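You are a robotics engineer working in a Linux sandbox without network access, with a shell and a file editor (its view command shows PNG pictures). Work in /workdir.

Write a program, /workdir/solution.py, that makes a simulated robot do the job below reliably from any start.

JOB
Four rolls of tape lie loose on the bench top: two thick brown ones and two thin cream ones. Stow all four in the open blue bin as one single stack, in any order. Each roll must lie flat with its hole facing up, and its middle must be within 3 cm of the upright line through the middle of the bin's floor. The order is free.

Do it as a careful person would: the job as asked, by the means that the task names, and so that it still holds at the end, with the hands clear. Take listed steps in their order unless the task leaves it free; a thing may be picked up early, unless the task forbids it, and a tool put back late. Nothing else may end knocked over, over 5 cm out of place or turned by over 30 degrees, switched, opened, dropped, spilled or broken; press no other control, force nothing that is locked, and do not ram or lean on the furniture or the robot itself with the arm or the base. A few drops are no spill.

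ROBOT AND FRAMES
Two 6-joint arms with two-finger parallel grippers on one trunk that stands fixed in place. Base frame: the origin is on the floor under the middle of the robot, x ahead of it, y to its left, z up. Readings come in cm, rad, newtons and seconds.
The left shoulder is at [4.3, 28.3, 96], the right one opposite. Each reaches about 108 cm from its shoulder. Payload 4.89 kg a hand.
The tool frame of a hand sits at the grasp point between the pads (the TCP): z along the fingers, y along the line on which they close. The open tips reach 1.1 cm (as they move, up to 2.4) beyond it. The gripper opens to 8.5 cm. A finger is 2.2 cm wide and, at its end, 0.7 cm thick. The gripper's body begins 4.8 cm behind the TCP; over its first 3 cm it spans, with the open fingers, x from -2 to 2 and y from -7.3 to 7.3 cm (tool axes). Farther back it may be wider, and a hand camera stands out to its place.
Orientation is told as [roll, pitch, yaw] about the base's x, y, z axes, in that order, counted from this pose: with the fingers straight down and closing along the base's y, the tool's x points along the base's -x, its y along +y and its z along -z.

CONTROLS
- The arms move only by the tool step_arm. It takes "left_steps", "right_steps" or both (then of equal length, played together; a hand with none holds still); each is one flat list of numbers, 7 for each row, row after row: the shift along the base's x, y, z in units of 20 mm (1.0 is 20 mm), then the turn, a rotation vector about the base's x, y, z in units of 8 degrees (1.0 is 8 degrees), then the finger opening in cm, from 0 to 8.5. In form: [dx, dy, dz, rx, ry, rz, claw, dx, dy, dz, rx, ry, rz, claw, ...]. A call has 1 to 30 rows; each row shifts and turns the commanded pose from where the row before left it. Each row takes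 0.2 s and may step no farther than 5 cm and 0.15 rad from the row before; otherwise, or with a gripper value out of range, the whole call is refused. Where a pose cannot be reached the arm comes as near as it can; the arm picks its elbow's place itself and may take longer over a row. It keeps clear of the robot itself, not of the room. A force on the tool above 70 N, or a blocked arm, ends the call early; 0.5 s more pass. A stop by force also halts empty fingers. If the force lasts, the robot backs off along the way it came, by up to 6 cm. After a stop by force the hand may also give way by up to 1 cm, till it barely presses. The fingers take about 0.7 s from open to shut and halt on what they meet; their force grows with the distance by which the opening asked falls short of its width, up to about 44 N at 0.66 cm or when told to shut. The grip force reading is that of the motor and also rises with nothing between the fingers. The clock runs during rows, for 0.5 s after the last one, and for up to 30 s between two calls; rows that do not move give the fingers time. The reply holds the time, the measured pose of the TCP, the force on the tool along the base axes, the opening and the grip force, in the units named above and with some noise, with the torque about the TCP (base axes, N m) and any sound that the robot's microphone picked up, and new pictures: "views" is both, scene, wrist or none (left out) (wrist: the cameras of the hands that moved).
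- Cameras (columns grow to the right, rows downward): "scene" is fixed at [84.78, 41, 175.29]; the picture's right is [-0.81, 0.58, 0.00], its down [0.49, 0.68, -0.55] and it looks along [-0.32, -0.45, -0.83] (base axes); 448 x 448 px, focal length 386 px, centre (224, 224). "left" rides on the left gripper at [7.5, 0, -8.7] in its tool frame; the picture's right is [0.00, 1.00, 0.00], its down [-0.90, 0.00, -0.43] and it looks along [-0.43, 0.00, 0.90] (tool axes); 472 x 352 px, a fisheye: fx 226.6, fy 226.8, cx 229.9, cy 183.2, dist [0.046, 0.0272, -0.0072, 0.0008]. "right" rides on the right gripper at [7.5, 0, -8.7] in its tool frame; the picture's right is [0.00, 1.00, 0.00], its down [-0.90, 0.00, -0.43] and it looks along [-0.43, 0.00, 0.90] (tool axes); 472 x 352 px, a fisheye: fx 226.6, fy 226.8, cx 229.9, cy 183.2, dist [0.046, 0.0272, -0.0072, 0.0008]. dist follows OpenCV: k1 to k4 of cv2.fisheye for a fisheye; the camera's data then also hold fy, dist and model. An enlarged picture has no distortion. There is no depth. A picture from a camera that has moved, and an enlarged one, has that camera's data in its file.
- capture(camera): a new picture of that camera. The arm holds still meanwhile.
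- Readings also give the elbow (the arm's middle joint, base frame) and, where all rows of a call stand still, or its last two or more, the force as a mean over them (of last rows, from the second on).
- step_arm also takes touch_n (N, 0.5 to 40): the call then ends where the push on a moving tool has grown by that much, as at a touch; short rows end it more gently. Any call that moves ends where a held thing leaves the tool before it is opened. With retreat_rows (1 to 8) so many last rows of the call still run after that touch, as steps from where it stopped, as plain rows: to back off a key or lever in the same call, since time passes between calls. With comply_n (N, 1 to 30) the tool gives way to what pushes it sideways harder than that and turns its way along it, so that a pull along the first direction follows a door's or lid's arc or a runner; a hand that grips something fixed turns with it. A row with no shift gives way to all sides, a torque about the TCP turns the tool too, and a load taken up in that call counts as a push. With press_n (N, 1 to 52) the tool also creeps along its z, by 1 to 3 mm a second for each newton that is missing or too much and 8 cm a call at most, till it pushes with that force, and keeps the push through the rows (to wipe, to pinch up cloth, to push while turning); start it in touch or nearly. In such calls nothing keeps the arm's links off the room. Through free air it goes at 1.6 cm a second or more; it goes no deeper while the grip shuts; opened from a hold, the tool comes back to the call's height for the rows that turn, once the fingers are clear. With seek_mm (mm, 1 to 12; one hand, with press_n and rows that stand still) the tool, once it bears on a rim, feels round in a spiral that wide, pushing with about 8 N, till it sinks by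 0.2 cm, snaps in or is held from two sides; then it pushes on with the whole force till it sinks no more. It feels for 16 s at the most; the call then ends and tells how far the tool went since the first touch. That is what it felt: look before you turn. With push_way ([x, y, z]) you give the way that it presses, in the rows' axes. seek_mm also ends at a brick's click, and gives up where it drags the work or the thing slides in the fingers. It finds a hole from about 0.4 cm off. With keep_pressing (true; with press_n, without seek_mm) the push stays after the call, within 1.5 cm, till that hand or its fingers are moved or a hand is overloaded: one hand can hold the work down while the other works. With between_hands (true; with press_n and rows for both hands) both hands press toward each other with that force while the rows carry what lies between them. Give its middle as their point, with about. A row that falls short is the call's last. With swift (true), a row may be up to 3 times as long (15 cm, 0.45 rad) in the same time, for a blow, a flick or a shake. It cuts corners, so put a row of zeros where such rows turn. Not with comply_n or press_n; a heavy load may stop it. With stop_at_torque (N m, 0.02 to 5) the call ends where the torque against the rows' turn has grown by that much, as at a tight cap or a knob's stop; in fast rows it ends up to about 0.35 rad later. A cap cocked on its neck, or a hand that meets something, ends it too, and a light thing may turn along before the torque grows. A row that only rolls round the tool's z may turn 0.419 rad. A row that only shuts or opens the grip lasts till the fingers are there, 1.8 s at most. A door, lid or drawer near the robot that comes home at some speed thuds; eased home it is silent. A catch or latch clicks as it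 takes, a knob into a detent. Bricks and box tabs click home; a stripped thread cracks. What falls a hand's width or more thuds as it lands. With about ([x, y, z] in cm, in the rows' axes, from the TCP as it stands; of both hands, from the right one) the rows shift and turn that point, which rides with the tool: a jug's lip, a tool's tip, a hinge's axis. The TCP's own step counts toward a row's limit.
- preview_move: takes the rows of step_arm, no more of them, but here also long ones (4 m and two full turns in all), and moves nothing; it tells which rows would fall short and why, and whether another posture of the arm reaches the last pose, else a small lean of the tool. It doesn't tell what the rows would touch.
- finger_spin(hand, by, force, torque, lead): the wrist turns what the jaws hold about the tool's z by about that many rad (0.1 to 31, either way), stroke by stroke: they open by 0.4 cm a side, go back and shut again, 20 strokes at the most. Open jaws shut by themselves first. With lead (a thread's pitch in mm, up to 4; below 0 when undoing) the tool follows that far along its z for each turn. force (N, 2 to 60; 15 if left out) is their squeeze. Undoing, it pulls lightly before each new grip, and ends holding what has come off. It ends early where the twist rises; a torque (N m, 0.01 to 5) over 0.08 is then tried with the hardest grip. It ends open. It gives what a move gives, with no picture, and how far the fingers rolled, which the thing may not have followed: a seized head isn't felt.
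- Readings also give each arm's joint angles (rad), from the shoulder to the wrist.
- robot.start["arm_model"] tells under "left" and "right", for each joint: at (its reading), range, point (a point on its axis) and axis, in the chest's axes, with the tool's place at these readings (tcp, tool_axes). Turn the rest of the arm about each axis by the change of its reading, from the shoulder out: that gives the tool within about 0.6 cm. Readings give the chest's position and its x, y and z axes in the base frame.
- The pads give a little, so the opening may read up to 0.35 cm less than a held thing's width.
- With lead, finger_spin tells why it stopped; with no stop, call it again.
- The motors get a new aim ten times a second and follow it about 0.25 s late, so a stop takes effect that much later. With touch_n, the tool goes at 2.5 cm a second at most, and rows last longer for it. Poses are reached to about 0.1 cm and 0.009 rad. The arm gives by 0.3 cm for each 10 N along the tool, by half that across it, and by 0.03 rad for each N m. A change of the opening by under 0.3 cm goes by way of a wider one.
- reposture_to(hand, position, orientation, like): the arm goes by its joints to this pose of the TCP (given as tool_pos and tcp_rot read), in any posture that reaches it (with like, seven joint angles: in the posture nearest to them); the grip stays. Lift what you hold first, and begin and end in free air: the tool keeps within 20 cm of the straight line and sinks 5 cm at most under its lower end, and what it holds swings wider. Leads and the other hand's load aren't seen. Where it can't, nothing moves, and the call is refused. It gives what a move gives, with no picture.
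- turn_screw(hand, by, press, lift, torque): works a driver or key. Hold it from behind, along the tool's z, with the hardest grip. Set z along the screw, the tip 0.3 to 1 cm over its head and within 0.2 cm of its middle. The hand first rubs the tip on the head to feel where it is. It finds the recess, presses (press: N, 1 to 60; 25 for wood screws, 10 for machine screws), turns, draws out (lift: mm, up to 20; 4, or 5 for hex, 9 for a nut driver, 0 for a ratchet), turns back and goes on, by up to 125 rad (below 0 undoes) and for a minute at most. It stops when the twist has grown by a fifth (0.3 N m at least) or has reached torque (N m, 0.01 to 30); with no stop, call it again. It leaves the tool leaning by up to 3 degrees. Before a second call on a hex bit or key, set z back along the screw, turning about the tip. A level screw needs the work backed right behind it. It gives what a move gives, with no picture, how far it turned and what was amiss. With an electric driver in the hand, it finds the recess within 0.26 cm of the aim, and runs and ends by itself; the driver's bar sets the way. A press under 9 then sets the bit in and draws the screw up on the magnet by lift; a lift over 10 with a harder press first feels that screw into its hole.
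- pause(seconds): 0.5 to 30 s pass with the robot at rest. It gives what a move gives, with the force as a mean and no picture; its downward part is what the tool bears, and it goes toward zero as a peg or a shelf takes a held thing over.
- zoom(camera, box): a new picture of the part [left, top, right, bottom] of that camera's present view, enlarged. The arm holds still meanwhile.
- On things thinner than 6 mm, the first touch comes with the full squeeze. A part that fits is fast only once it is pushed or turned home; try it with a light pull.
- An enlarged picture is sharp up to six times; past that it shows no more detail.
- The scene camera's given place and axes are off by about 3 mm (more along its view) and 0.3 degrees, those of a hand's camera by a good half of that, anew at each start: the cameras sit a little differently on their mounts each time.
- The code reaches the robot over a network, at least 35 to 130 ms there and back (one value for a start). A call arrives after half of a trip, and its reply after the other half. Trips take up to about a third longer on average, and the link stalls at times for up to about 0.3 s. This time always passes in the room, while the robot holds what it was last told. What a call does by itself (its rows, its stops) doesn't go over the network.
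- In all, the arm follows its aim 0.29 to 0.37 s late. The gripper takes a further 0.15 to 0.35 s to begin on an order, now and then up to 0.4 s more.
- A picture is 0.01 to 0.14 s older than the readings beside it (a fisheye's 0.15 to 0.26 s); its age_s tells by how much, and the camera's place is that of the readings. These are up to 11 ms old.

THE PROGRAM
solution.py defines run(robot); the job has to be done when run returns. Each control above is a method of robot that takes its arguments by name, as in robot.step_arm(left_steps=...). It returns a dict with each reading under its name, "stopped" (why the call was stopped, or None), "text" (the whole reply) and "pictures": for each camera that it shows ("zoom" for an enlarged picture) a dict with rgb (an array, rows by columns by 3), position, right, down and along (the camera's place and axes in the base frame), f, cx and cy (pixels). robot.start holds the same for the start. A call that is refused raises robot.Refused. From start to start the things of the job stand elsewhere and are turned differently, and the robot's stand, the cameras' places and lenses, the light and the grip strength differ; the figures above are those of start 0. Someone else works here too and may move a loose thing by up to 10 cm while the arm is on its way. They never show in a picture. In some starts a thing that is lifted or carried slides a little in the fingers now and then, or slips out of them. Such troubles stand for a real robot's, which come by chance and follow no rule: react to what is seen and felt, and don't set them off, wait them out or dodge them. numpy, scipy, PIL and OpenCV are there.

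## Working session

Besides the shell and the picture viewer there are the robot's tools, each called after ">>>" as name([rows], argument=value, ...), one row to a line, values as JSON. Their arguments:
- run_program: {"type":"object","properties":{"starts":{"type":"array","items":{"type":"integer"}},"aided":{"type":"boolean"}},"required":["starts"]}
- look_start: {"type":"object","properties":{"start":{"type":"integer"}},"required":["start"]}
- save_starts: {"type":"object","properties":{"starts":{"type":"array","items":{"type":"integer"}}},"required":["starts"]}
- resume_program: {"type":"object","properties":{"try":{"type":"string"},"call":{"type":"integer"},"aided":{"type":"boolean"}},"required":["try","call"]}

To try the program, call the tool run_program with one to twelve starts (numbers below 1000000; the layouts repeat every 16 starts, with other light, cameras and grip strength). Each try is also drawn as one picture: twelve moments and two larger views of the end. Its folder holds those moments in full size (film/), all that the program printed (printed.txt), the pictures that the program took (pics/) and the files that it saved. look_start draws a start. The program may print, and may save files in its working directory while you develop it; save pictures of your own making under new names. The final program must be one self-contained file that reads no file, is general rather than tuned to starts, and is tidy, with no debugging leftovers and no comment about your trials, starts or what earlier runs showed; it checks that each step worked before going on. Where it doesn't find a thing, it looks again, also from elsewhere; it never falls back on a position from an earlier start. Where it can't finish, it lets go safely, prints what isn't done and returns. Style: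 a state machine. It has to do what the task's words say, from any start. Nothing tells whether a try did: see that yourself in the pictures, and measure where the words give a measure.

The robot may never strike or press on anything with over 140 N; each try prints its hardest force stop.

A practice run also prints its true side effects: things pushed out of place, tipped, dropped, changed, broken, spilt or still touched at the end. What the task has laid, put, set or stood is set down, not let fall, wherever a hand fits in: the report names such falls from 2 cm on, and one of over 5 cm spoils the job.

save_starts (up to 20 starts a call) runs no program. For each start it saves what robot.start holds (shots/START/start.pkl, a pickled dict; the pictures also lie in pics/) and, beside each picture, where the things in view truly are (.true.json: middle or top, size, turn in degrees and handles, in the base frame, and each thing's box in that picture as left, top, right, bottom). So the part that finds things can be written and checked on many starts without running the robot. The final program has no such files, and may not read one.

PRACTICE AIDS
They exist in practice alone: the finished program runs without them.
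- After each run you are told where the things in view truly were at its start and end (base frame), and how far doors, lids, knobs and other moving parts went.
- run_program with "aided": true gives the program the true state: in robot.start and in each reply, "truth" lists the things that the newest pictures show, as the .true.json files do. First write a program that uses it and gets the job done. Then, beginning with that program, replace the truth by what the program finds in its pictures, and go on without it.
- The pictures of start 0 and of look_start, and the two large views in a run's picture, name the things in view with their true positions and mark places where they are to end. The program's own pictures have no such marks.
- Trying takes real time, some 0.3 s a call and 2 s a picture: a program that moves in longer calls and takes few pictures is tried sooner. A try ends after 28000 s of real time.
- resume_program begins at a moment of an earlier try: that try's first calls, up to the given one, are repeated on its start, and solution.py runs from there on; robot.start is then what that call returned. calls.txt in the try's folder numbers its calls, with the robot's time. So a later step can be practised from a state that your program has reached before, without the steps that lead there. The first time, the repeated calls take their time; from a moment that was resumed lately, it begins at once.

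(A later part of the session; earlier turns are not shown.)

View /tmp/m.png

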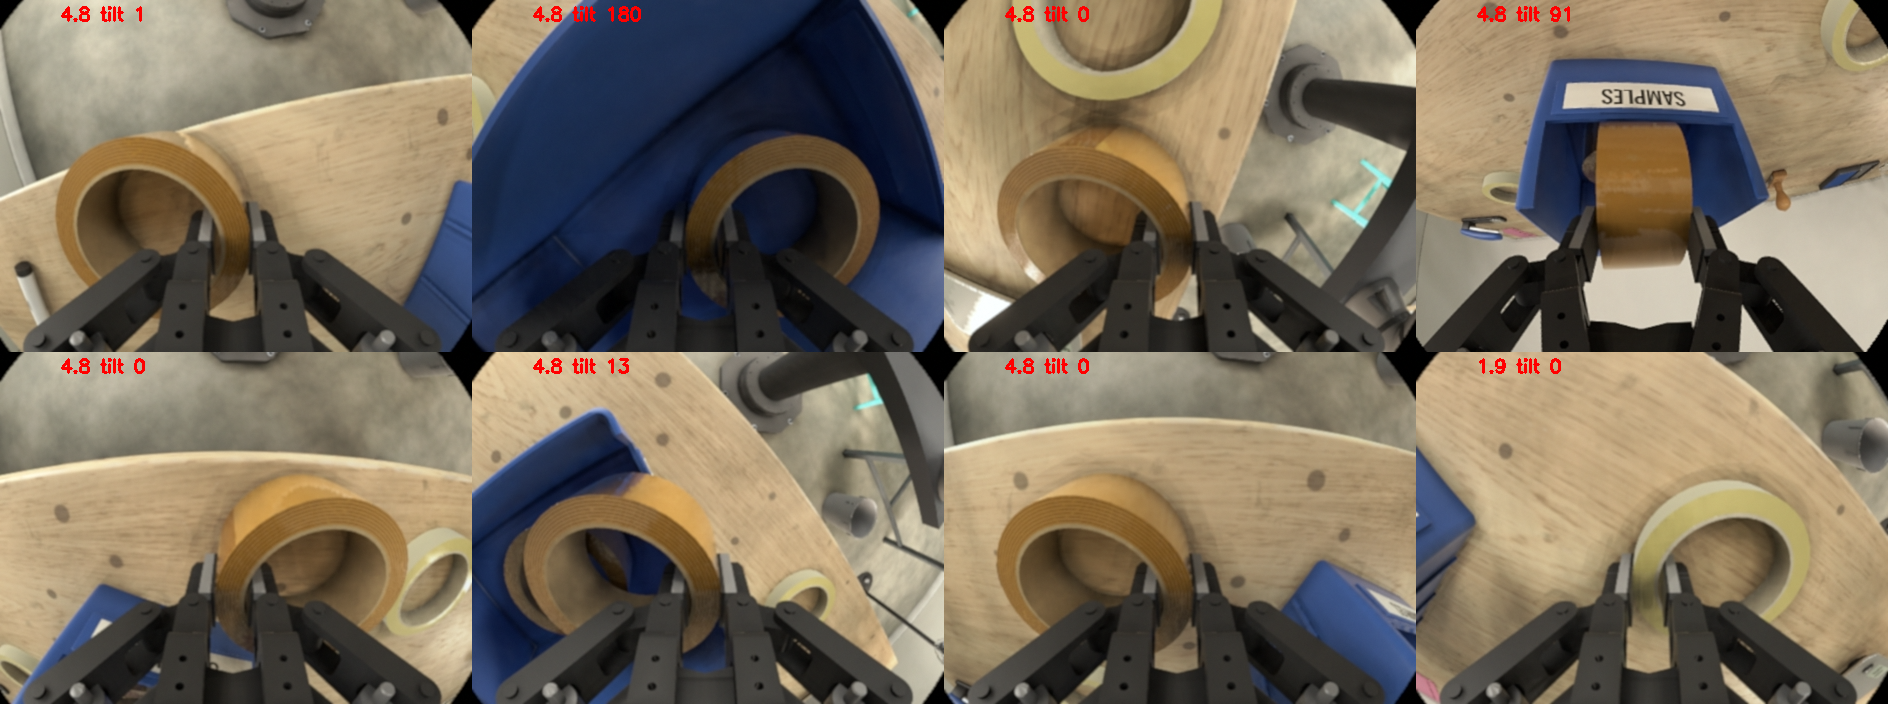

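```bash
cd /workdir && ls dev && cat dev/build.sh && wc -l dev/p*.py && cat dev/p1.py
```

```text
aided.py
base.py
bingeo.py
build.sh
col.py
col2.py
data.py
drops.py
dropset.py
grid.py
kin.py
lg.sh
mont.py
p1.py
p2.py
p3.py
t1.py
t2.py
t3.py
t4.py
t5.py
t6.py
t7.py
t8.py
vis.py
wrap.py
#!/bin/bash
cd /workdir; cat dev/p1.py dev/p2.py dev/p3.py "$@" > solution.py; python3 -m py_compile solution.py && wc -l solution.py
  627 dev/p1.py
  392 dev/p2.py
  474 dev/p3.py
 1493 total
"""Stow four rolls of tape in the blue bin as one stack.

The file has four parts: the shapes of things, seeing, planning, and the state
machine that does the job. Lengths are in cm, angles in rad, forces in N.
"""
from dataclasses import dataclass, replace
from enum import Enum, auto
from functools import lru_cache

import cv2
import numpy as np
from scipy.spatial.transform import Rotation

# ---------------------------------------------------------------- shapes

BENCH_Z = 90.0
BENCH_AREA = np.array([[45.0, -80.0], [125.0, 80.0]])   # where to search, x and y
R_OUT, R_IN = 5.2, 3.8
R_WALL = (R_OUT + R_IN) / 2
THICK, THIN = 4.8, 1.9                                  # heights of brown and cream rolls
BIN_LENGTH, BIN_WIDTH, BIN_HEIGHT = 23.5, 15.0, 12.5
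BIN_FRONT, BIN_FLOOR = 6.5, 0.4                         # heights of the low front and the floor
FLAT = np.radians(5)                                    # the most tilt that counts as lying flat
CAMERA_PLACE = np.array([7.5, 0.0, -8.7])               # hand camera, tool frame

UP = np.array([0.0, 0.0, 1.0])
DOWNWARD = np.diag([-1.0, 1.0, -1.0])                   # tool axes at roll, pitch, yaw = 0
RNG = np.random.default_rng(0)


def unit(v):
    return v / (np.linalg.norm(v, axis=-1, keepdims=True) + 1e-9)


def wrap(angle):
    return (angle + np.pi) % (2 * np.pi) - np.pi


def ramp(x, low, high):
    return np.clip((x - low) / (high - low), 0, 1)


def turn(vector):
    """Rotation matrix, or matrices, of rotation vectors."""
    vector = np.asarray(vector, float)
    matrices = Rotation.from_rotvec(vector.reshape(-1, 3)).as_matrix()
    return matrices.reshape(vector.shape[:-1] + (3, 3))


def yawed(angle):
    return turn(np.multiply.outer(angle, UP))


def swing(start, end):
    """Rotation vector of the shortest turn from one direction to another."""
    axis = np.cross(start, end)
    angle = np.arctan2(np.linalg.norm(axis, axis=-1), np.sum(start * end, -1))
    return unit(axis) * angle[..., None]


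def circle(count, phase=0.0):
    angle = (np.arange(count) + phase) * 2 * np.pi / count
    return np.stack([np.cos(angle), np.sin(angle), 0 * angle], -1)


class Boxes:
    """A solid made of boxes, each given by its middle, half sizes and axes."""

    def __init__(self, boxes):
        self.boxes = boxes

    @staticmethod
    def between(low, high):
        low, high = np.array(low, float), np.array(high, float)
        return (low + high) / 2, np.abs(high - low) / 2, np.eye(3)

    def placed(self, position, axes):
        return Boxes([(position + axes @ mid, half, axes @ own) for mid, half, own in self.boxes])

    def edge_points(self, spacing=1.1):
        points = []
        for mid, half, axes in self.boxes:
            ticks = [np.linspace(-h, h, int(2 * h / spacing) + 2) for h in half]
            grid = np.stack(np.meshgrid(*ticks), -1).reshape(-1, 3)
            points.append(mid + grid[np.isclose(np.abs(grid), half).sum(1) >= 2] @ axes.T)
        return np.vstack(points)

    def distance(self, points):
        columns, nearest = np.ascontiguousarray(points.reshape(-1, 3).T), np.inf
        for mid, half, axes in self.boxes:
            x, y, z = np.maximum(np.abs(axes.T @ columns - (mid @ axes)[:, None]) - half[:, None], 0)
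            nearest = np.minimum(nearest, x * x + y * y + z * z)
        return np.sqrt(nearest).reshape(points.shape[:-1])

    def depth(self, origin, rays):
        """Distance along each ray to the solid, infinite where it misses."""
        nearest = np.full(rays.shape[:-1], np.inf)
        for mid, half, axes in self.boxes:
            enter, leave = 0.0, np.inf
            for axis, size in zip(axes.T, half):
                rate = 1 / (rays @ axis + 1e-9)
                middle, spread = ((mid - origin) @ axis) * rate, size * np.abs(rate)
                enter, leave = np.maximum(enter, middle - spread), np.minimum(leave, middle + spread)
            nearest = np.where((enter < leave) & (enter < nearest), enter, nearest)
        return nearest


def finger_reach(opening):
    """How far the fingertips stand beyond the TCP."""
    return np.sqrt(5.7 ** 2 - (opening / 2 - 0.63) ** 2) - 3.3


def finger_boxes(opening):
    """Fingers, their links and the palm, in the tool frame."""
    tip, pad = finger_reach(opening), opening / 2
    root = np.array([0, pad + 0.67, tip - 4.35])
    heel = root + [0, 1.5, -0.55]
    knuckle = [0, 3.06, -8.3] + turn([-np.arcsin((pad - 0.63) / 5.7), 0, 0]) @ [0, 2.6, 2.0]
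    links = [(root, [0, 1.3, -7.65], 1.95), (root, heel, 1.35), (heel, knuckle, 1.35)]
    boxes = [Boxes.between([-1.1, pad, tip - 3.8], [1.1, pad + 0.75, tip]),
             Boxes.between([-0.9, pad, tip - 3.8], [0.9, pad + 1.35, tip - 0.55])]
    for start, end, half_width in links:
        along = unit(end - start)
        axes = np.column_stack([[1, 0, 0], np.cross(along, [1, 0, 0]), along])
        half = np.array([half_width, 0.6, np.linalg.norm(end - start) / 2 + 0.4])
        boxes.append(((start + end) / 2, half, axes))
    other_finger = Boxes(boxes).placed(np.zeros(3), yawed(np.pi)).boxes
    return Boxes(boxes + other_finger + [Boxes.between([-1.9, -4.0, -10], [1.9, 4.0, -5.2])])


@lru_cache(maxsize=None)
def hand_points(opening):
    """Points on the outline of the whole hand, in the tool frame."""
    fittings = Boxes([Boxes.between([6.4, -1.4, -11.3], [9.6, 1.4, -8.2]),
                      Boxes.between([-5.6, -1.7, -12.0], [-2.5, 1.7, -8.2])])
    body = [3.9 * circle(20) + z * UP for z in (-10, -13, -16, -20)]
    return np.vstack([finger_boxes(opening).edge_points(), fittings.edge_points(), *body])


class Bin:
    """The bin. Its centre is the middle of its underside, and its own x runs toward the low front."""
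    radius = 19.0       # of a ball about its centre that holds it

    def __init__(self, x, y, heading):
        self.pose = np.array([x, y, heading])
        self.centre = np.array([x, y, BENCH_Z])
        self.axes = yawed(heading)
        end, side = BIN_LENGTH / 2, BIN_WIDTH / 2
        parts = [([-end, -side, 0], [end, side, BIN_FLOOR]),
                 ([-end, -side, 0], [0.7 - end, side, BIN_HEIGHT]),
                 ([-end, -side, BIN_HEIGHT - 2.2], [1.4 - end, side, BIN_HEIGHT - 0.6]),
                 ([end - 0.7, -side, 0], [end, side, BIN_FRONT])]
        for sign in (1, -1):
            parts += [([-end, sign * (side - 0.6), 0], [end, sign * side, BIN_HEIGHT]),
                      ([end - 0.7, sign * (side - 1.2), 0], [end, sign * side, BIN_HEIGHT])]
        self.solid = Boxes([Boxes.between(*part) for part in parts]).placed(self.centre, self.axes)

    def local(self, points):
        return (points - self.centre) @ self.axes

    def covers(self, point, margin=0.0):
        """Whether a point lies over the bin's footprint."""
        x, y, _ = np.abs(self.local(point))
        return x < BIN_LENGTH / 2 + margin and y < BIN_WIDTH / 2 + margin

    def distance(self, points):
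        return self.solid.distance(points)

    def depth(self, origin, rays):
        return self.solid.depth(origin, rays)


@dataclass(eq=False)
class Roll:
    height: float
    centre: np.ndarray
    axis: np.ndarray
    radius = 6.0        # of a ball about its centre that holds it

    @property
    def name(self):
        return "brown roll" if self.height == THICK else "cream roll"

    @property
    def tilt(self):
        return np.arccos(min(1.0, abs(self.axis[2])))

    @property
    def frame(self):
        """A frame with z along the roll's axis."""
        return turn(swing(UP, self.axis)) if self.axis[2] > 0 else turn(swing(-UP, self.axis)) @ DOWNWARD

    @property
    def axes(self):
        """A frame with z along the upper end of the roll's axis."""
        return turn(swing(UP, self.axis * np.copysign(1, self.axis[2])))

    @property
    def half_span(self):
        """Half of the height that the roll takes up as it lies."""
        return R_OUT * np.sin(self.tilt) + self.height / 2 * np.cos(self.tilt)

    @property
    def bottom(self):
        return self.centre[2] - self.half_span

    @property
    def top(self):
        return self.centre[2] + self.half_span

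    def moved(self, position, axes):
        """The roll, given in some frame, as it lies when that frame has this pose."""
        return Roll(self.height, position + axes @ self.centre, axes @ self.axis)

    def relative(self, position, axes):
        return Roll(self.height, (self.centre - position) @ axes, self.axis @ axes)

    def shifted(self, offset):
        return Roll(self.height, self.centre + offset, self.axis)

    def outline(self):
        rings = [R_OUT * circle(32) + z * UP for z in np.linspace(-0.5, 0.5, 4) * self.height]
        return self.centre + np.vstack(rings) @ self.axes.T

    def distance(self, points):
        offset = points - self.centre
        along = offset @ self.axis
        radius = np.sqrt(np.maximum((offset * offset) @ np.ones(3) - along ** 2, 0))
        across = np.abs(radius - R_WALL) - (R_OUT - R_IN) / 2
        along = np.abs(along) - self.height / 2
        return np.hypot(np.maximum(across, 0), np.maximum(along, 0)) + np.minimum(np.maximum(across, along), 0)

    def depth(self, origin, rays):
        start, way = (origin - self.centre) @ self.axes, rays @ self.axes
        a = way[..., 0] ** 2 + way[..., 1] ** 2 + 1e-9
        closest = -(way[..., :2] @ start[:2]) / a
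        miss = start[:2] @ start[:2] - a * closest ** 2
        outer, inner = (np.sqrt(np.maximum(r * r - miss, 0) / a) for r in (R_OUT, R_IN))
        rate = 1 / (way[..., 2] + 1e-9)
        level, spread = -start[2] * rate, self.height / 2 * np.abs(rate)
        enter, leave = np.maximum(closest - outer, level - spread), np.minimum(closest + outer, level + spread)
        enter = np.where(np.abs(enter - closest) < inner, closest + inner, enter)
        return np.where((enter < leave) & (enter > 0), enter, np.inf)


# ---------------------------------------------------------------- seeing

# How well a pixel's colour (brown, cream, blue, wood, grey) suits each surface.
SUITS = {"brown": (1.0, 0.0, 0.0, 0.45, 0.4),
         "core": (1.0, 0.0, 0.0, 0.9, 0.4),
         "cream": (0.0, 1.0, 0.0, 0.3, 0.45),
         "bin": (0.0, 0.0, 1.0, 0.0, 0.25),
         "bench": (0.15, 0.1, 0.3, 1.0, 0.55)}
TAPE = {THICK: "brown", THIN: "cream"}
CORE = {THICK: "core", THIN: "cream"}


def sample(image, pixels, outside=0.0):
    pixels = pixels.astype(np.float32).reshape(-1, pixels.shape[-2], 2)
    return cv2.remap(image, pixels, None, cv2.INTER_LINEAR, borderValue=(outside,) * 4)


def edge_field(channels, noise):
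    """Edge strength (0 to 1, highest on an edge's very line) as a vector at twice its angle."""
    gx, gy = (cv2.Scharr(channels, cv2.CV_32F, *order, scale=1 / 32) for order in ((1, 0), (0, 1)))
    xx, yy, xy = (np.atleast_3d(g).sum(-1) for g in (gx * gx, gy * gy, gx * gy))
    scale = cv2.dilate(xx + yy, np.ones((5, 5), np.uint8)) + noise ** 2
    return np.dstack([(xx - yy) / scale, 2 * xy / scale])


def edge_support(field, pixels, tangents):
    """How well the picture's edges run along given lines, from -1 to 1."""
    x, y = np.moveaxis(unit(tangents), -1, 0)
    value = sample(field, pixels).reshape(pixels.shape)
    return value[..., 0] * (y * y - x * x) - value[..., 1] * 2 * x * y


class View:
    """One picture: its camera, its colours against the bench's, and its edges."""

    def __init__(self, picture, wood=None, fingers=None):
        self.position = np.array(picture["position"], float)
        self.axes = np.column_stack([picture["right"], picture["down"], picture["along"]])
        self.focal = np.array([picture["f"], picture.get("fy", picture["f"])])
        self.middle = np.array([picture["cx"], picture["cy"]]) - 0.5
        self.fisheye = picture.get("dist")
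        light = np.log(cv2.GaussianBlur(np.asarray(picture["rgb"], np.float32), (0, 0), 0.7) + 4)
        self.size = light.shape[1::-1]
        self.wood = self.bench_colour(light) if wood is None else wood
        red, green, blue = np.moveaxis(light - self.wood, -1, 0)
        a, b = red - green, green - blue
        self.brown = ramp(b, 0.08, 0.2) * ramp(a, 0.02, 0.07)
        self.cream = ramp(0.6 * b - a, 0.025, 0.07) * ramp(-a, 0.0, 0.04) * ramp(b, -0.25, -0.12)
        self.blue = ramp(-b, 0.33, 0.6)
        rest = np.clip(1 - self.brown - self.cream - self.blue, 0, 1)
        self.bare = rest * ramp(b, -0.14, -0.07)
        colours = np.dstack([self.brown, self.cream, self.blue, self.bare, rest - self.bare])
        self.suits = {name: colours @ np.float32(row) for name, row in SUITS.items()}
        red, green, blue = np.exp([red, green, blue])
        self.edges = edge_field(np.dstack([green, 2 * (red - green), 2 * (green - blue)]), 0.02)
        self.rays = self.pixel_rays()
        self.hand_depth = np.full(self.rays.shape[:2], np.inf)
        if fingers is not None:
            hit = np.isfinite(fingers.depth(self.position, self.rays))
            self.hand_depth[cv2.dilate(hit.astype(np.uint8), np.ones((3, 3), np.uint8)) > 0] = 0
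        self.expect([])

    def bend(self, angle):
        k1, k2, k3, k4 = self.fisheye
        square = angle * angle
        return angle * (1 + square * (k1 + square * (k2 + square * (k3 + square * k4))))

    def project(self, points):
        x, y, z = np.moveaxis((points - self.position) @ self.axes, -1, 0)
        if self.fisheye is None:
            scale = 1 / np.maximum(z, 1e-3)
        else:
            radius = np.sqrt(x * x + y * y) + 1e-6
            scale = self.bend(np.minimum(np.arctan2(radius, z), 1.5)) / radius
        return np.stack([x * scale, y * scale], -1) * self.focal + self.middle

    def pixel_rays(self):
        """The direction in the base frame of each block of two by two pixels."""
        grid = np.dstack(np.meshgrid(*(np.arange(0.5, n, 2) for n in self.size)))
        plane = (grid - self.middle) / self.focal
        radius = np.linalg.norm(plane, axis=-1, keepdims=True)
        table = np.linspace(0, 1.5, 300)
        angle = np.interp(radius, np.tan(table) if self.fisheye is None else self.bend(table), table)
        return np.dstack([unit(plane) * np.sin(angle), np.cos(angle)]) @ self.axes.T

    def bench_colour(self, light):
        grid = np.dstack(np.meshgrid(np.arange(60, 110.0), np.arange(-45, 45.0), [BENCH_Z])).reshape(1, -1, 3)
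        found = sample(light, self.project(grid))[0]
        warm = found[(found[:, 0] - found[:, 2] > 0.12) & (found[:, 1] > 3.5)]
        return np.median(warm if len(warm) > 50 else light.reshape(-1, 3), axis=0)
< truncated lines 369-396 >
...ormal(mean, cover, count)
        trials[0] = best
        scores = score(trials)
        order = np.argsort(-scores)[:count // 8]
        best, best_score = trials[order[0]], scores[order[0]]
        steps = trials[order] - mean
        mean, cover = trials[order].mean(0), 0.25 * cover + 0.6 * steps.T @ steps / len(steps)
    return best, best_score


class RollFitter:
    """Finds rolls of one height by matching their surfaces and rims to some views."""

    def __init__(self, height, views, known):
        self.height, self.views, self.known = height, views, known
        for view in views:
            view.expect(known)
        # Samples of the roll in a frame whose x and z point to the camera's side.
        half, count = height / 2, 16
        ring, other = circle(count), circle(count, 0.5)
        levels = (-0.6 * half, 0.0, 0.6 * half) if height == THICK else (0.0,)
        front, back = other[other[:, 0] > 0], other[other[:, 0] < 0]
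        face = np.vstack([(R_WALL + 0.35) * ring, (R_WALL - 0.35) * other]) + half * UP
        outer = np.vstack([R_OUT * front + z * UP for z in levels])
        inner = np.vstack([R_IN * back + z * UP for z in levels])
        self.points = np.vstack([face, outer, inner])
        self.areas = np.vstack([np.tile(UP * np.pi * (R_OUT ** 2 - R_IN ** 2) / len(face), (len(face), 1)),
                                outer * [1, 1, 0] * np.pi * height / len(outer),
                                -inner * [1, 1, 0] * np.pi * height / len(inner)])
        self.inner = np.arange(len(self.points)) >= len(face) + len(outer)
        self.rims = np.array([r * circle(32) + z * UP for z in (half, -half) for r in (R_OUT, R_IN)])

    def frames(self, view, centres, axes):
        """For each pose, the frame of the samples and the camera's place in it."""
        offset = view.position - centres
        z = axes * np.sign(np.sum(offset * axes, -1, keepdims=True) + 1e-9)
        x = unit(offset - z * np.sum(offset * z, -1, keepdims=True) + 1e-6)
        frame = np.stack([x, np.cross(z, x), z], 1)
        return frame, np.einsum("kij,kj->ki", frame, offset)[:, None]

    def through_hole(self, points, sight):
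        rise = np.maximum(sight[..., 2], 1e-6)
        crossing = points[:, :2] + sight[..., :2] * ((self.height / 2 - points[:, 2]) / rise)[..., None]
        return np.linalg.norm(crossing, axis=-1) < R_IN

    def surfaces(self, view, centres, axes, tape, core):
        """The area in sight (cm^2), weighted by a picture's values for the tape and the core, and plainly."""
        frame, camera = self.frames(view, centres, axes)
        sight = unit(camera - self.points)
        area = np.maximum(np.sum(sight * self.areas, -1), 0)
        area[:, self.inner] *= self.through_hole(self.points[self.inner], sight[:, self.inner])
        pixels, seen = view.sight(centres[:, None] + self.points @ frame)
        values = np.where(self.inner, sample(core, pixels), sample(tape, pixels))
        return np.sum(area * seen * values, 1), np.sum(area * seen, 1)

    def outlines(self, view, centres, axes):
        """The length of rim in sight (cm), counted by how well edges follow it, and plainly."""
        frame, camera = self.frames(view, centres, axes)
        points = self.rims.reshape(-1, 3)
        pixels, seen = view.sight(centres[:, None] + points @ frame)
        loops = pixels.reshape(len(centres), 4, -1, 2)
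        tangents = (np.roll(loops, 1, 2) - np.roll(loops, -1, 2)).reshape(pixels.shape)
        facing = camera[..., 0] * self.rims[0, :, 0] > R_OUT ** 2
        from_above = np.broadcast_to(camera[..., 2] > self.height / 2, facing.shape)
        shown = np.hstack([from_above | facing, 0.9 * from_above, 0.7 * facing,
                           0.3 * self.through_hole(self.rims[3], camera - self.rims[3])])
        length = shown * seen * 2 * np.pi * R_WALL / self.rims.shape[1]
        return np.sum(length * edge_support(view.edges, pixels, tangents), 1), np.sum(length, 1)

    def overlap(self, centres, axes):
        """How deep each pose would reach into the bench or a known thing."""
        x = unit(np.cross(axes, [0.31, 0.95, 0.02]))
        frame = np.stack([x, np.cross(axes, x), axes], 1)
        points = centres[:, None] + self.rims[::2, ::2].reshape(-1, 3) @ frame
        depth = BENCH_Z - points[..., 2].min(1)
        for thing in self.known:
            if isinstance(thing, Roll):
                depth = np.maximum(depth, -thing.distance(centres[:, None] + R_WALL * circle(12) @ frame).min(1) + 0.7)
        return np.maximum(depth - 0.3, 0)

    def score(self, centres, axes, with_rims=True):
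        total = -30 * self.overlap(centres, axes)
        for view in self.views:
            gains = view.gain[TAPE[self.height]], view.gain[CORE[self.height]]
            evidence = 0.6 * self.surfaces(view, centres, axes, *gains)[0]
            if with_rims:
                evidence += self.outlines(view, centres, axes)[0]
            total += evidence * view.trust(centres[0])
        return total

    def support(self, roll):
        """The share of a roll's rims in sight that edges follow, and the length in sight in the best view."""
        edges, length = np.array([self.outlines(view, roll.centre[None], roll.axis[None])
                                  for view in self.views])[..., 0].T
        trust = np.array([view.trust(roll.centre) for view in self.views])
        return trust @ edges / max(trust @ length, 1.0), length.max()

    def believes(self, roll):
        """Whether enough of such a roll shows, with its edges and in its own colour."""
        tint = 0
        for view in self.views:
            brownness = (view.brown - view.cream) * (1 if self.height == THICK else -1)
            tint += self.surfaces(view, roll.centre[None], roll.axis[None], brownness, brownness)[0][0]
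        share, length = self.support(roll)
        return share > 0.3 and length > 20 and tint > 0

    def hides(self, roll):
        """Whether too little of a roll would be in sight to tell anything."""
        return self.support(roll)[1] < 25

    def doubts(self, roll):
        """Whether a roll should show well and doesn't."""
        share, length = self.support(roll)
        return share < 0.2 and length > 30

    def refine(self, roll, shift, tilt=0.0, rounds=14):
        """The best pose near a given one, and its score. Without tilt it only slides over its support."""
        frame = roll.axes

        def poses(trials):
            if not tilt:
                return roll.centre + trials @ np.eye(2, 3), np.tile(roll.axis, (len(trials), 1))
            return roll.centre + trials[:, :3], unit(frame[:, 2] + trials[:, 3:] @ frame[:, :2].T)

        spread = [shift] * 3 + [tilt] * 2 if tilt else [shift] * 2
        best, score = optimise(lambda trials: self.score(*poses(trials)), np.zeros(len(spread)), spread,
                               rounds if tilt else rounds // 2 + 1, 120 if tilt else 64)
        centres, axes = poses(best[None])
        return Roll(self.height, centres[0], axes[0]), score

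    def track(self, *guesses):
        """The best free pose near some guesses. Several runs, so that a near miss doesn't hold the search."""
        fits = [self.refine(roll, shift, shift / 7) for roll in guesses for shift in (0.25, 0.7, 1.0)]
        for _ in range(2):
            fits.append(self.refine(max(fits, key=lambda fit: fit[1])[0], 0.4, 0.06))
        return max(fits, key=lambda fit: fit[1])

    def best_of(self, centres, axes, count):
        """The poses whose colours match best, no two of them alike."""
        scores = np.concatenate([self.score(centres[i:i + 2000], axes[i:i + 2000], False)
                                 for i in range(0, len(centres), 2000)])
        chosen = []
        while len(chosen) < count and scores.max() > 2:
            i = scores.argmax()
            chosen.append(Roll(self.height, centres[i], axes[i]))
            scores[(np.linalg.norm(centres - centres[i], axis=1) < 3) & (np.abs(axes @ axes[i]) > 0.9)] = -np.inf
        return chosen

    def find_flat(self, low, high, count=4):
        """The likeliest roll lying flat on the bench within a rectangle, and its score."""
        ticks = [np.arange(a, b, 1.0) for a, b in zip(low, high)]
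        centres = np.stack(np.meshgrid(*ticks, [BENCH_Z + self.height / 2]), -1).reshape(-1, 3)
        seeds = self.best_of(centres, np.tile(UP, (len(centres), 1)), count)
        return max((self.refine(seed, 0.5) for seed in seeds), key=lambda fit: fit[1], default=(None, 0))

    def find_any(self, low, high):
        """The likeliest roll in any pose within a rectangle, and its score."""
        ticks = [np.arange(a, b, 1.2) for a, b in zip(low, high)]
        cells = np.stack(np.meshgrid(*ticks, BENCH_Z + np.arange(0.6, 20, 1.2)), -1)
        votes = 0
        for view in self.views:
            pixels, seen = view.sight(cells)
            votes = votes + seen * sample(view.gain[TAPE[self.height]], pixels).reshape(seen.shape)
        weights = np.maximum(votes.ravel().astype(float), 0) ** 4
        if weights.max() < 0.1:
            return None, 0
        on_wall = cells.reshape(-1, 3)[RNG.choice(len(weights), 8000, p=weights / weights.sum())]
        axes = unit(RNG.normal(size=on_wall.shape) * [1, 1, 1.5])
        centres = on_wall + R_WALL * unit(np.cross(axes, RNG.normal(size=axes.shape)))
        fits = [self.refine(seed, 0.9, 0.2, rounds=7) for seed in self.best_of(centres, axes, 8)]
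        fits = [self.refine(roll, 0.5, 0.12) for roll, _ in sorted(fits, key=lambda fit: -fit[1])[:4]]
        return self.track(max(fits, key=lambda fit: fit[1])[0]) if fits else (None, 0)

    def settle(self, roll):
        """A roll that was fitted freely, laid exactly flat if it lies on the bench, the bin's floor or a roll."""
        levels = [BENCH_Z]
        for thing in self.known:
            if isinstance(thing, Bin) and thing.covers(roll.centre):
                levels[0] += BIN_FLOOR
            elif isinstance(thing, Roll) and np.linalg.norm((thing.centre - roll.centre)[:2]) < R_IN:
                levels.append(thing.top)
        level = min(levels, key=lambda z: abs(z + self.height / 2 - roll.centre[2]))
        if roll.tilt > FLAT or abs(level + self.height / 2 - roll.centre[2]) > 0.9:
            return roll
        return self.refine(Roll(self.height, np.append(roll.centre[:2], level + self.height / 2), UP), 0.3)[0]

    def locate(self, low, high, guess=None):
        """A roll within a rectangle, or None. A plain place on the bench is preferred to an odd pose."""
        flat, flat_score = self.find_flat(low, high)
        guesses = [roll for roll in (flat, guess) if roll is not None]
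        free, free_score = self.track(*guesses) if guesses else (None, 0)
        if flat is not None and self.believes(flat) and flat_score > 0.85 * free_score:
            return self.settle(flat)
        if free is None or self.support(free)[0] < 0.5 or not self.believes(free):
            free = max((free, free_score), self.find_any(low, high), key=lambda fit: fit[1])[0]
        return self.settle(free) if free is not None and self.believes(free) else None


class BinFitter:
    """Finds the bin by matching its outline to the blue in some views."""

    def __init__(self, views, rolls=()):
        self.views = views
        for view in views:
            view.expect(rolls)
        self.blue_edges = [edge_field(view.blue, 0.03) for view in views]
        self.blueness = [cv2.GaussianBlur(view.blue - view.bare, (0, 0), 1.0) for view in views]
        end, side, rim, taper, post = BIN_LENGTH / 2 - 0.05, BIN_WIDTH / 2 - 0.05, BIN_HEIGHT - 0.15, 0.5, 0.95
        lines = []
        for s in (1, -1):
            back, front = [-end, s * side, rim], [end, s * side, rim]
            back_foot, front_foot = [taper - end, s * (side - taper), 0], [end - taper, s * (side - taper), 0]
            notch_top, notch = [end, s * (side - post), rim], [end - 0.15, s * (side - post), BIN_FRONT]
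            lines += [(back, front), (back_foot, front_foot), (back, back_foot), (front, front_foot),
                      (notch_top, notch)]
            lines += [(p, [p[0], 0, p[2]]) for p in (back, back_foot, front_foot, notch)]
        points, ways = [], []
        for start, stop in np.array(lines):
            count = int(np.linalg.norm(stop - start) / 1.2)
            points.append(np.linspace(start, stop, 2 * count + 1)[1::2])
            ways.append(np.tile(unit(stop - start), (count, 1)))
        self.points, self.ways = np.vstack(points), np.vstack(ways)

    def evidence(self, poses):
        """For each pose: how far its outline follows the edge of the blue, and how blue it is just within."""
        axes = yawed(poses[:, 2]).transpose(0, 2, 1)
        middles = np.column_stack([poses[:, :2], np.full(len(poses), BENCH_Z)])[:, None]
        points, ahead = middles + self.points @ axes, middles + (self.points + 0.2 * self.ways) @ axes
        within = middles + (self.points * [0.95, 0.92, 0.9] + 0.4 * UP) @ axes
        outline = filling = 0
        for view, edges, blueness in zip(self.views, self.blue_edges, self.blueness):
            pixels, seen = view.sight(points)
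            trust = view.trust(middles[0, 0])
            outline += trust * np.sum(seen * edge_support(edges, pixels, view.project(ahead) - pixels), 1)
            pixels, seen = view.sight(within)
            filling += trust * np.sum(seen * sample(blueness, pixels), 1)
        return outline, filling

    def score(self, poses):
        outline, filling = self.evidence(poses)
        return outline + 0.15 * filling

    def quality(self, found):
        """The outline that edges follow, as a share of what a free view shows."""
        trust = sum(view.trust(found.centre) for view in self.views)
        return self.evidence(found.pose[None])[0][0] / (55 * trust)

    def refine(self, guess, shift=0.4, hold=0.0):
        """The best bin near a guess, and its score. With hold, the guess counts as evidence too."""
        def score(poses):
            return self.score(poses) - hold * np.sum(np.square((poses - guess) * [1, 1, 10]), 1)

        pose, value = optimise(score, guess, [shift, shift, shift / 10], 12, 96)
        return Bin(*pose), value

    def find(self, low, high):
        ticks = [np.arange(a, b, 1.5) for a, b in zip(low, high)]
        cells = np.stack(np.meshgrid(*ticks, [BENCH_Z + BIN_HEIGHT / 2]), -1)[:, :, 0]
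        votes = sum(sample(view.blue, view.project(cells)) for view in self.views)
        votes = cv2.GaussianBlur(votes, (0, 0), 4)
        x, y, _ = cells.reshape(-1, 3)[votes.argmax()]
        rough = [optimise(lambda poses: self.evidence(poses)[1], [x, y, heading], [3, 3, 0.3], 6, 64)[0]
                 for heading in np.arange(8) * np.pi / 4]
        best = max((self.refine(pose, 0.8) for pose in rough), key=lambda fit: fit[1])[0].pose
        return max((self.refine(best + [0, 0, flip]) for flip in (0, np.pi)), key=lambda fit: fit[1])[0]
```

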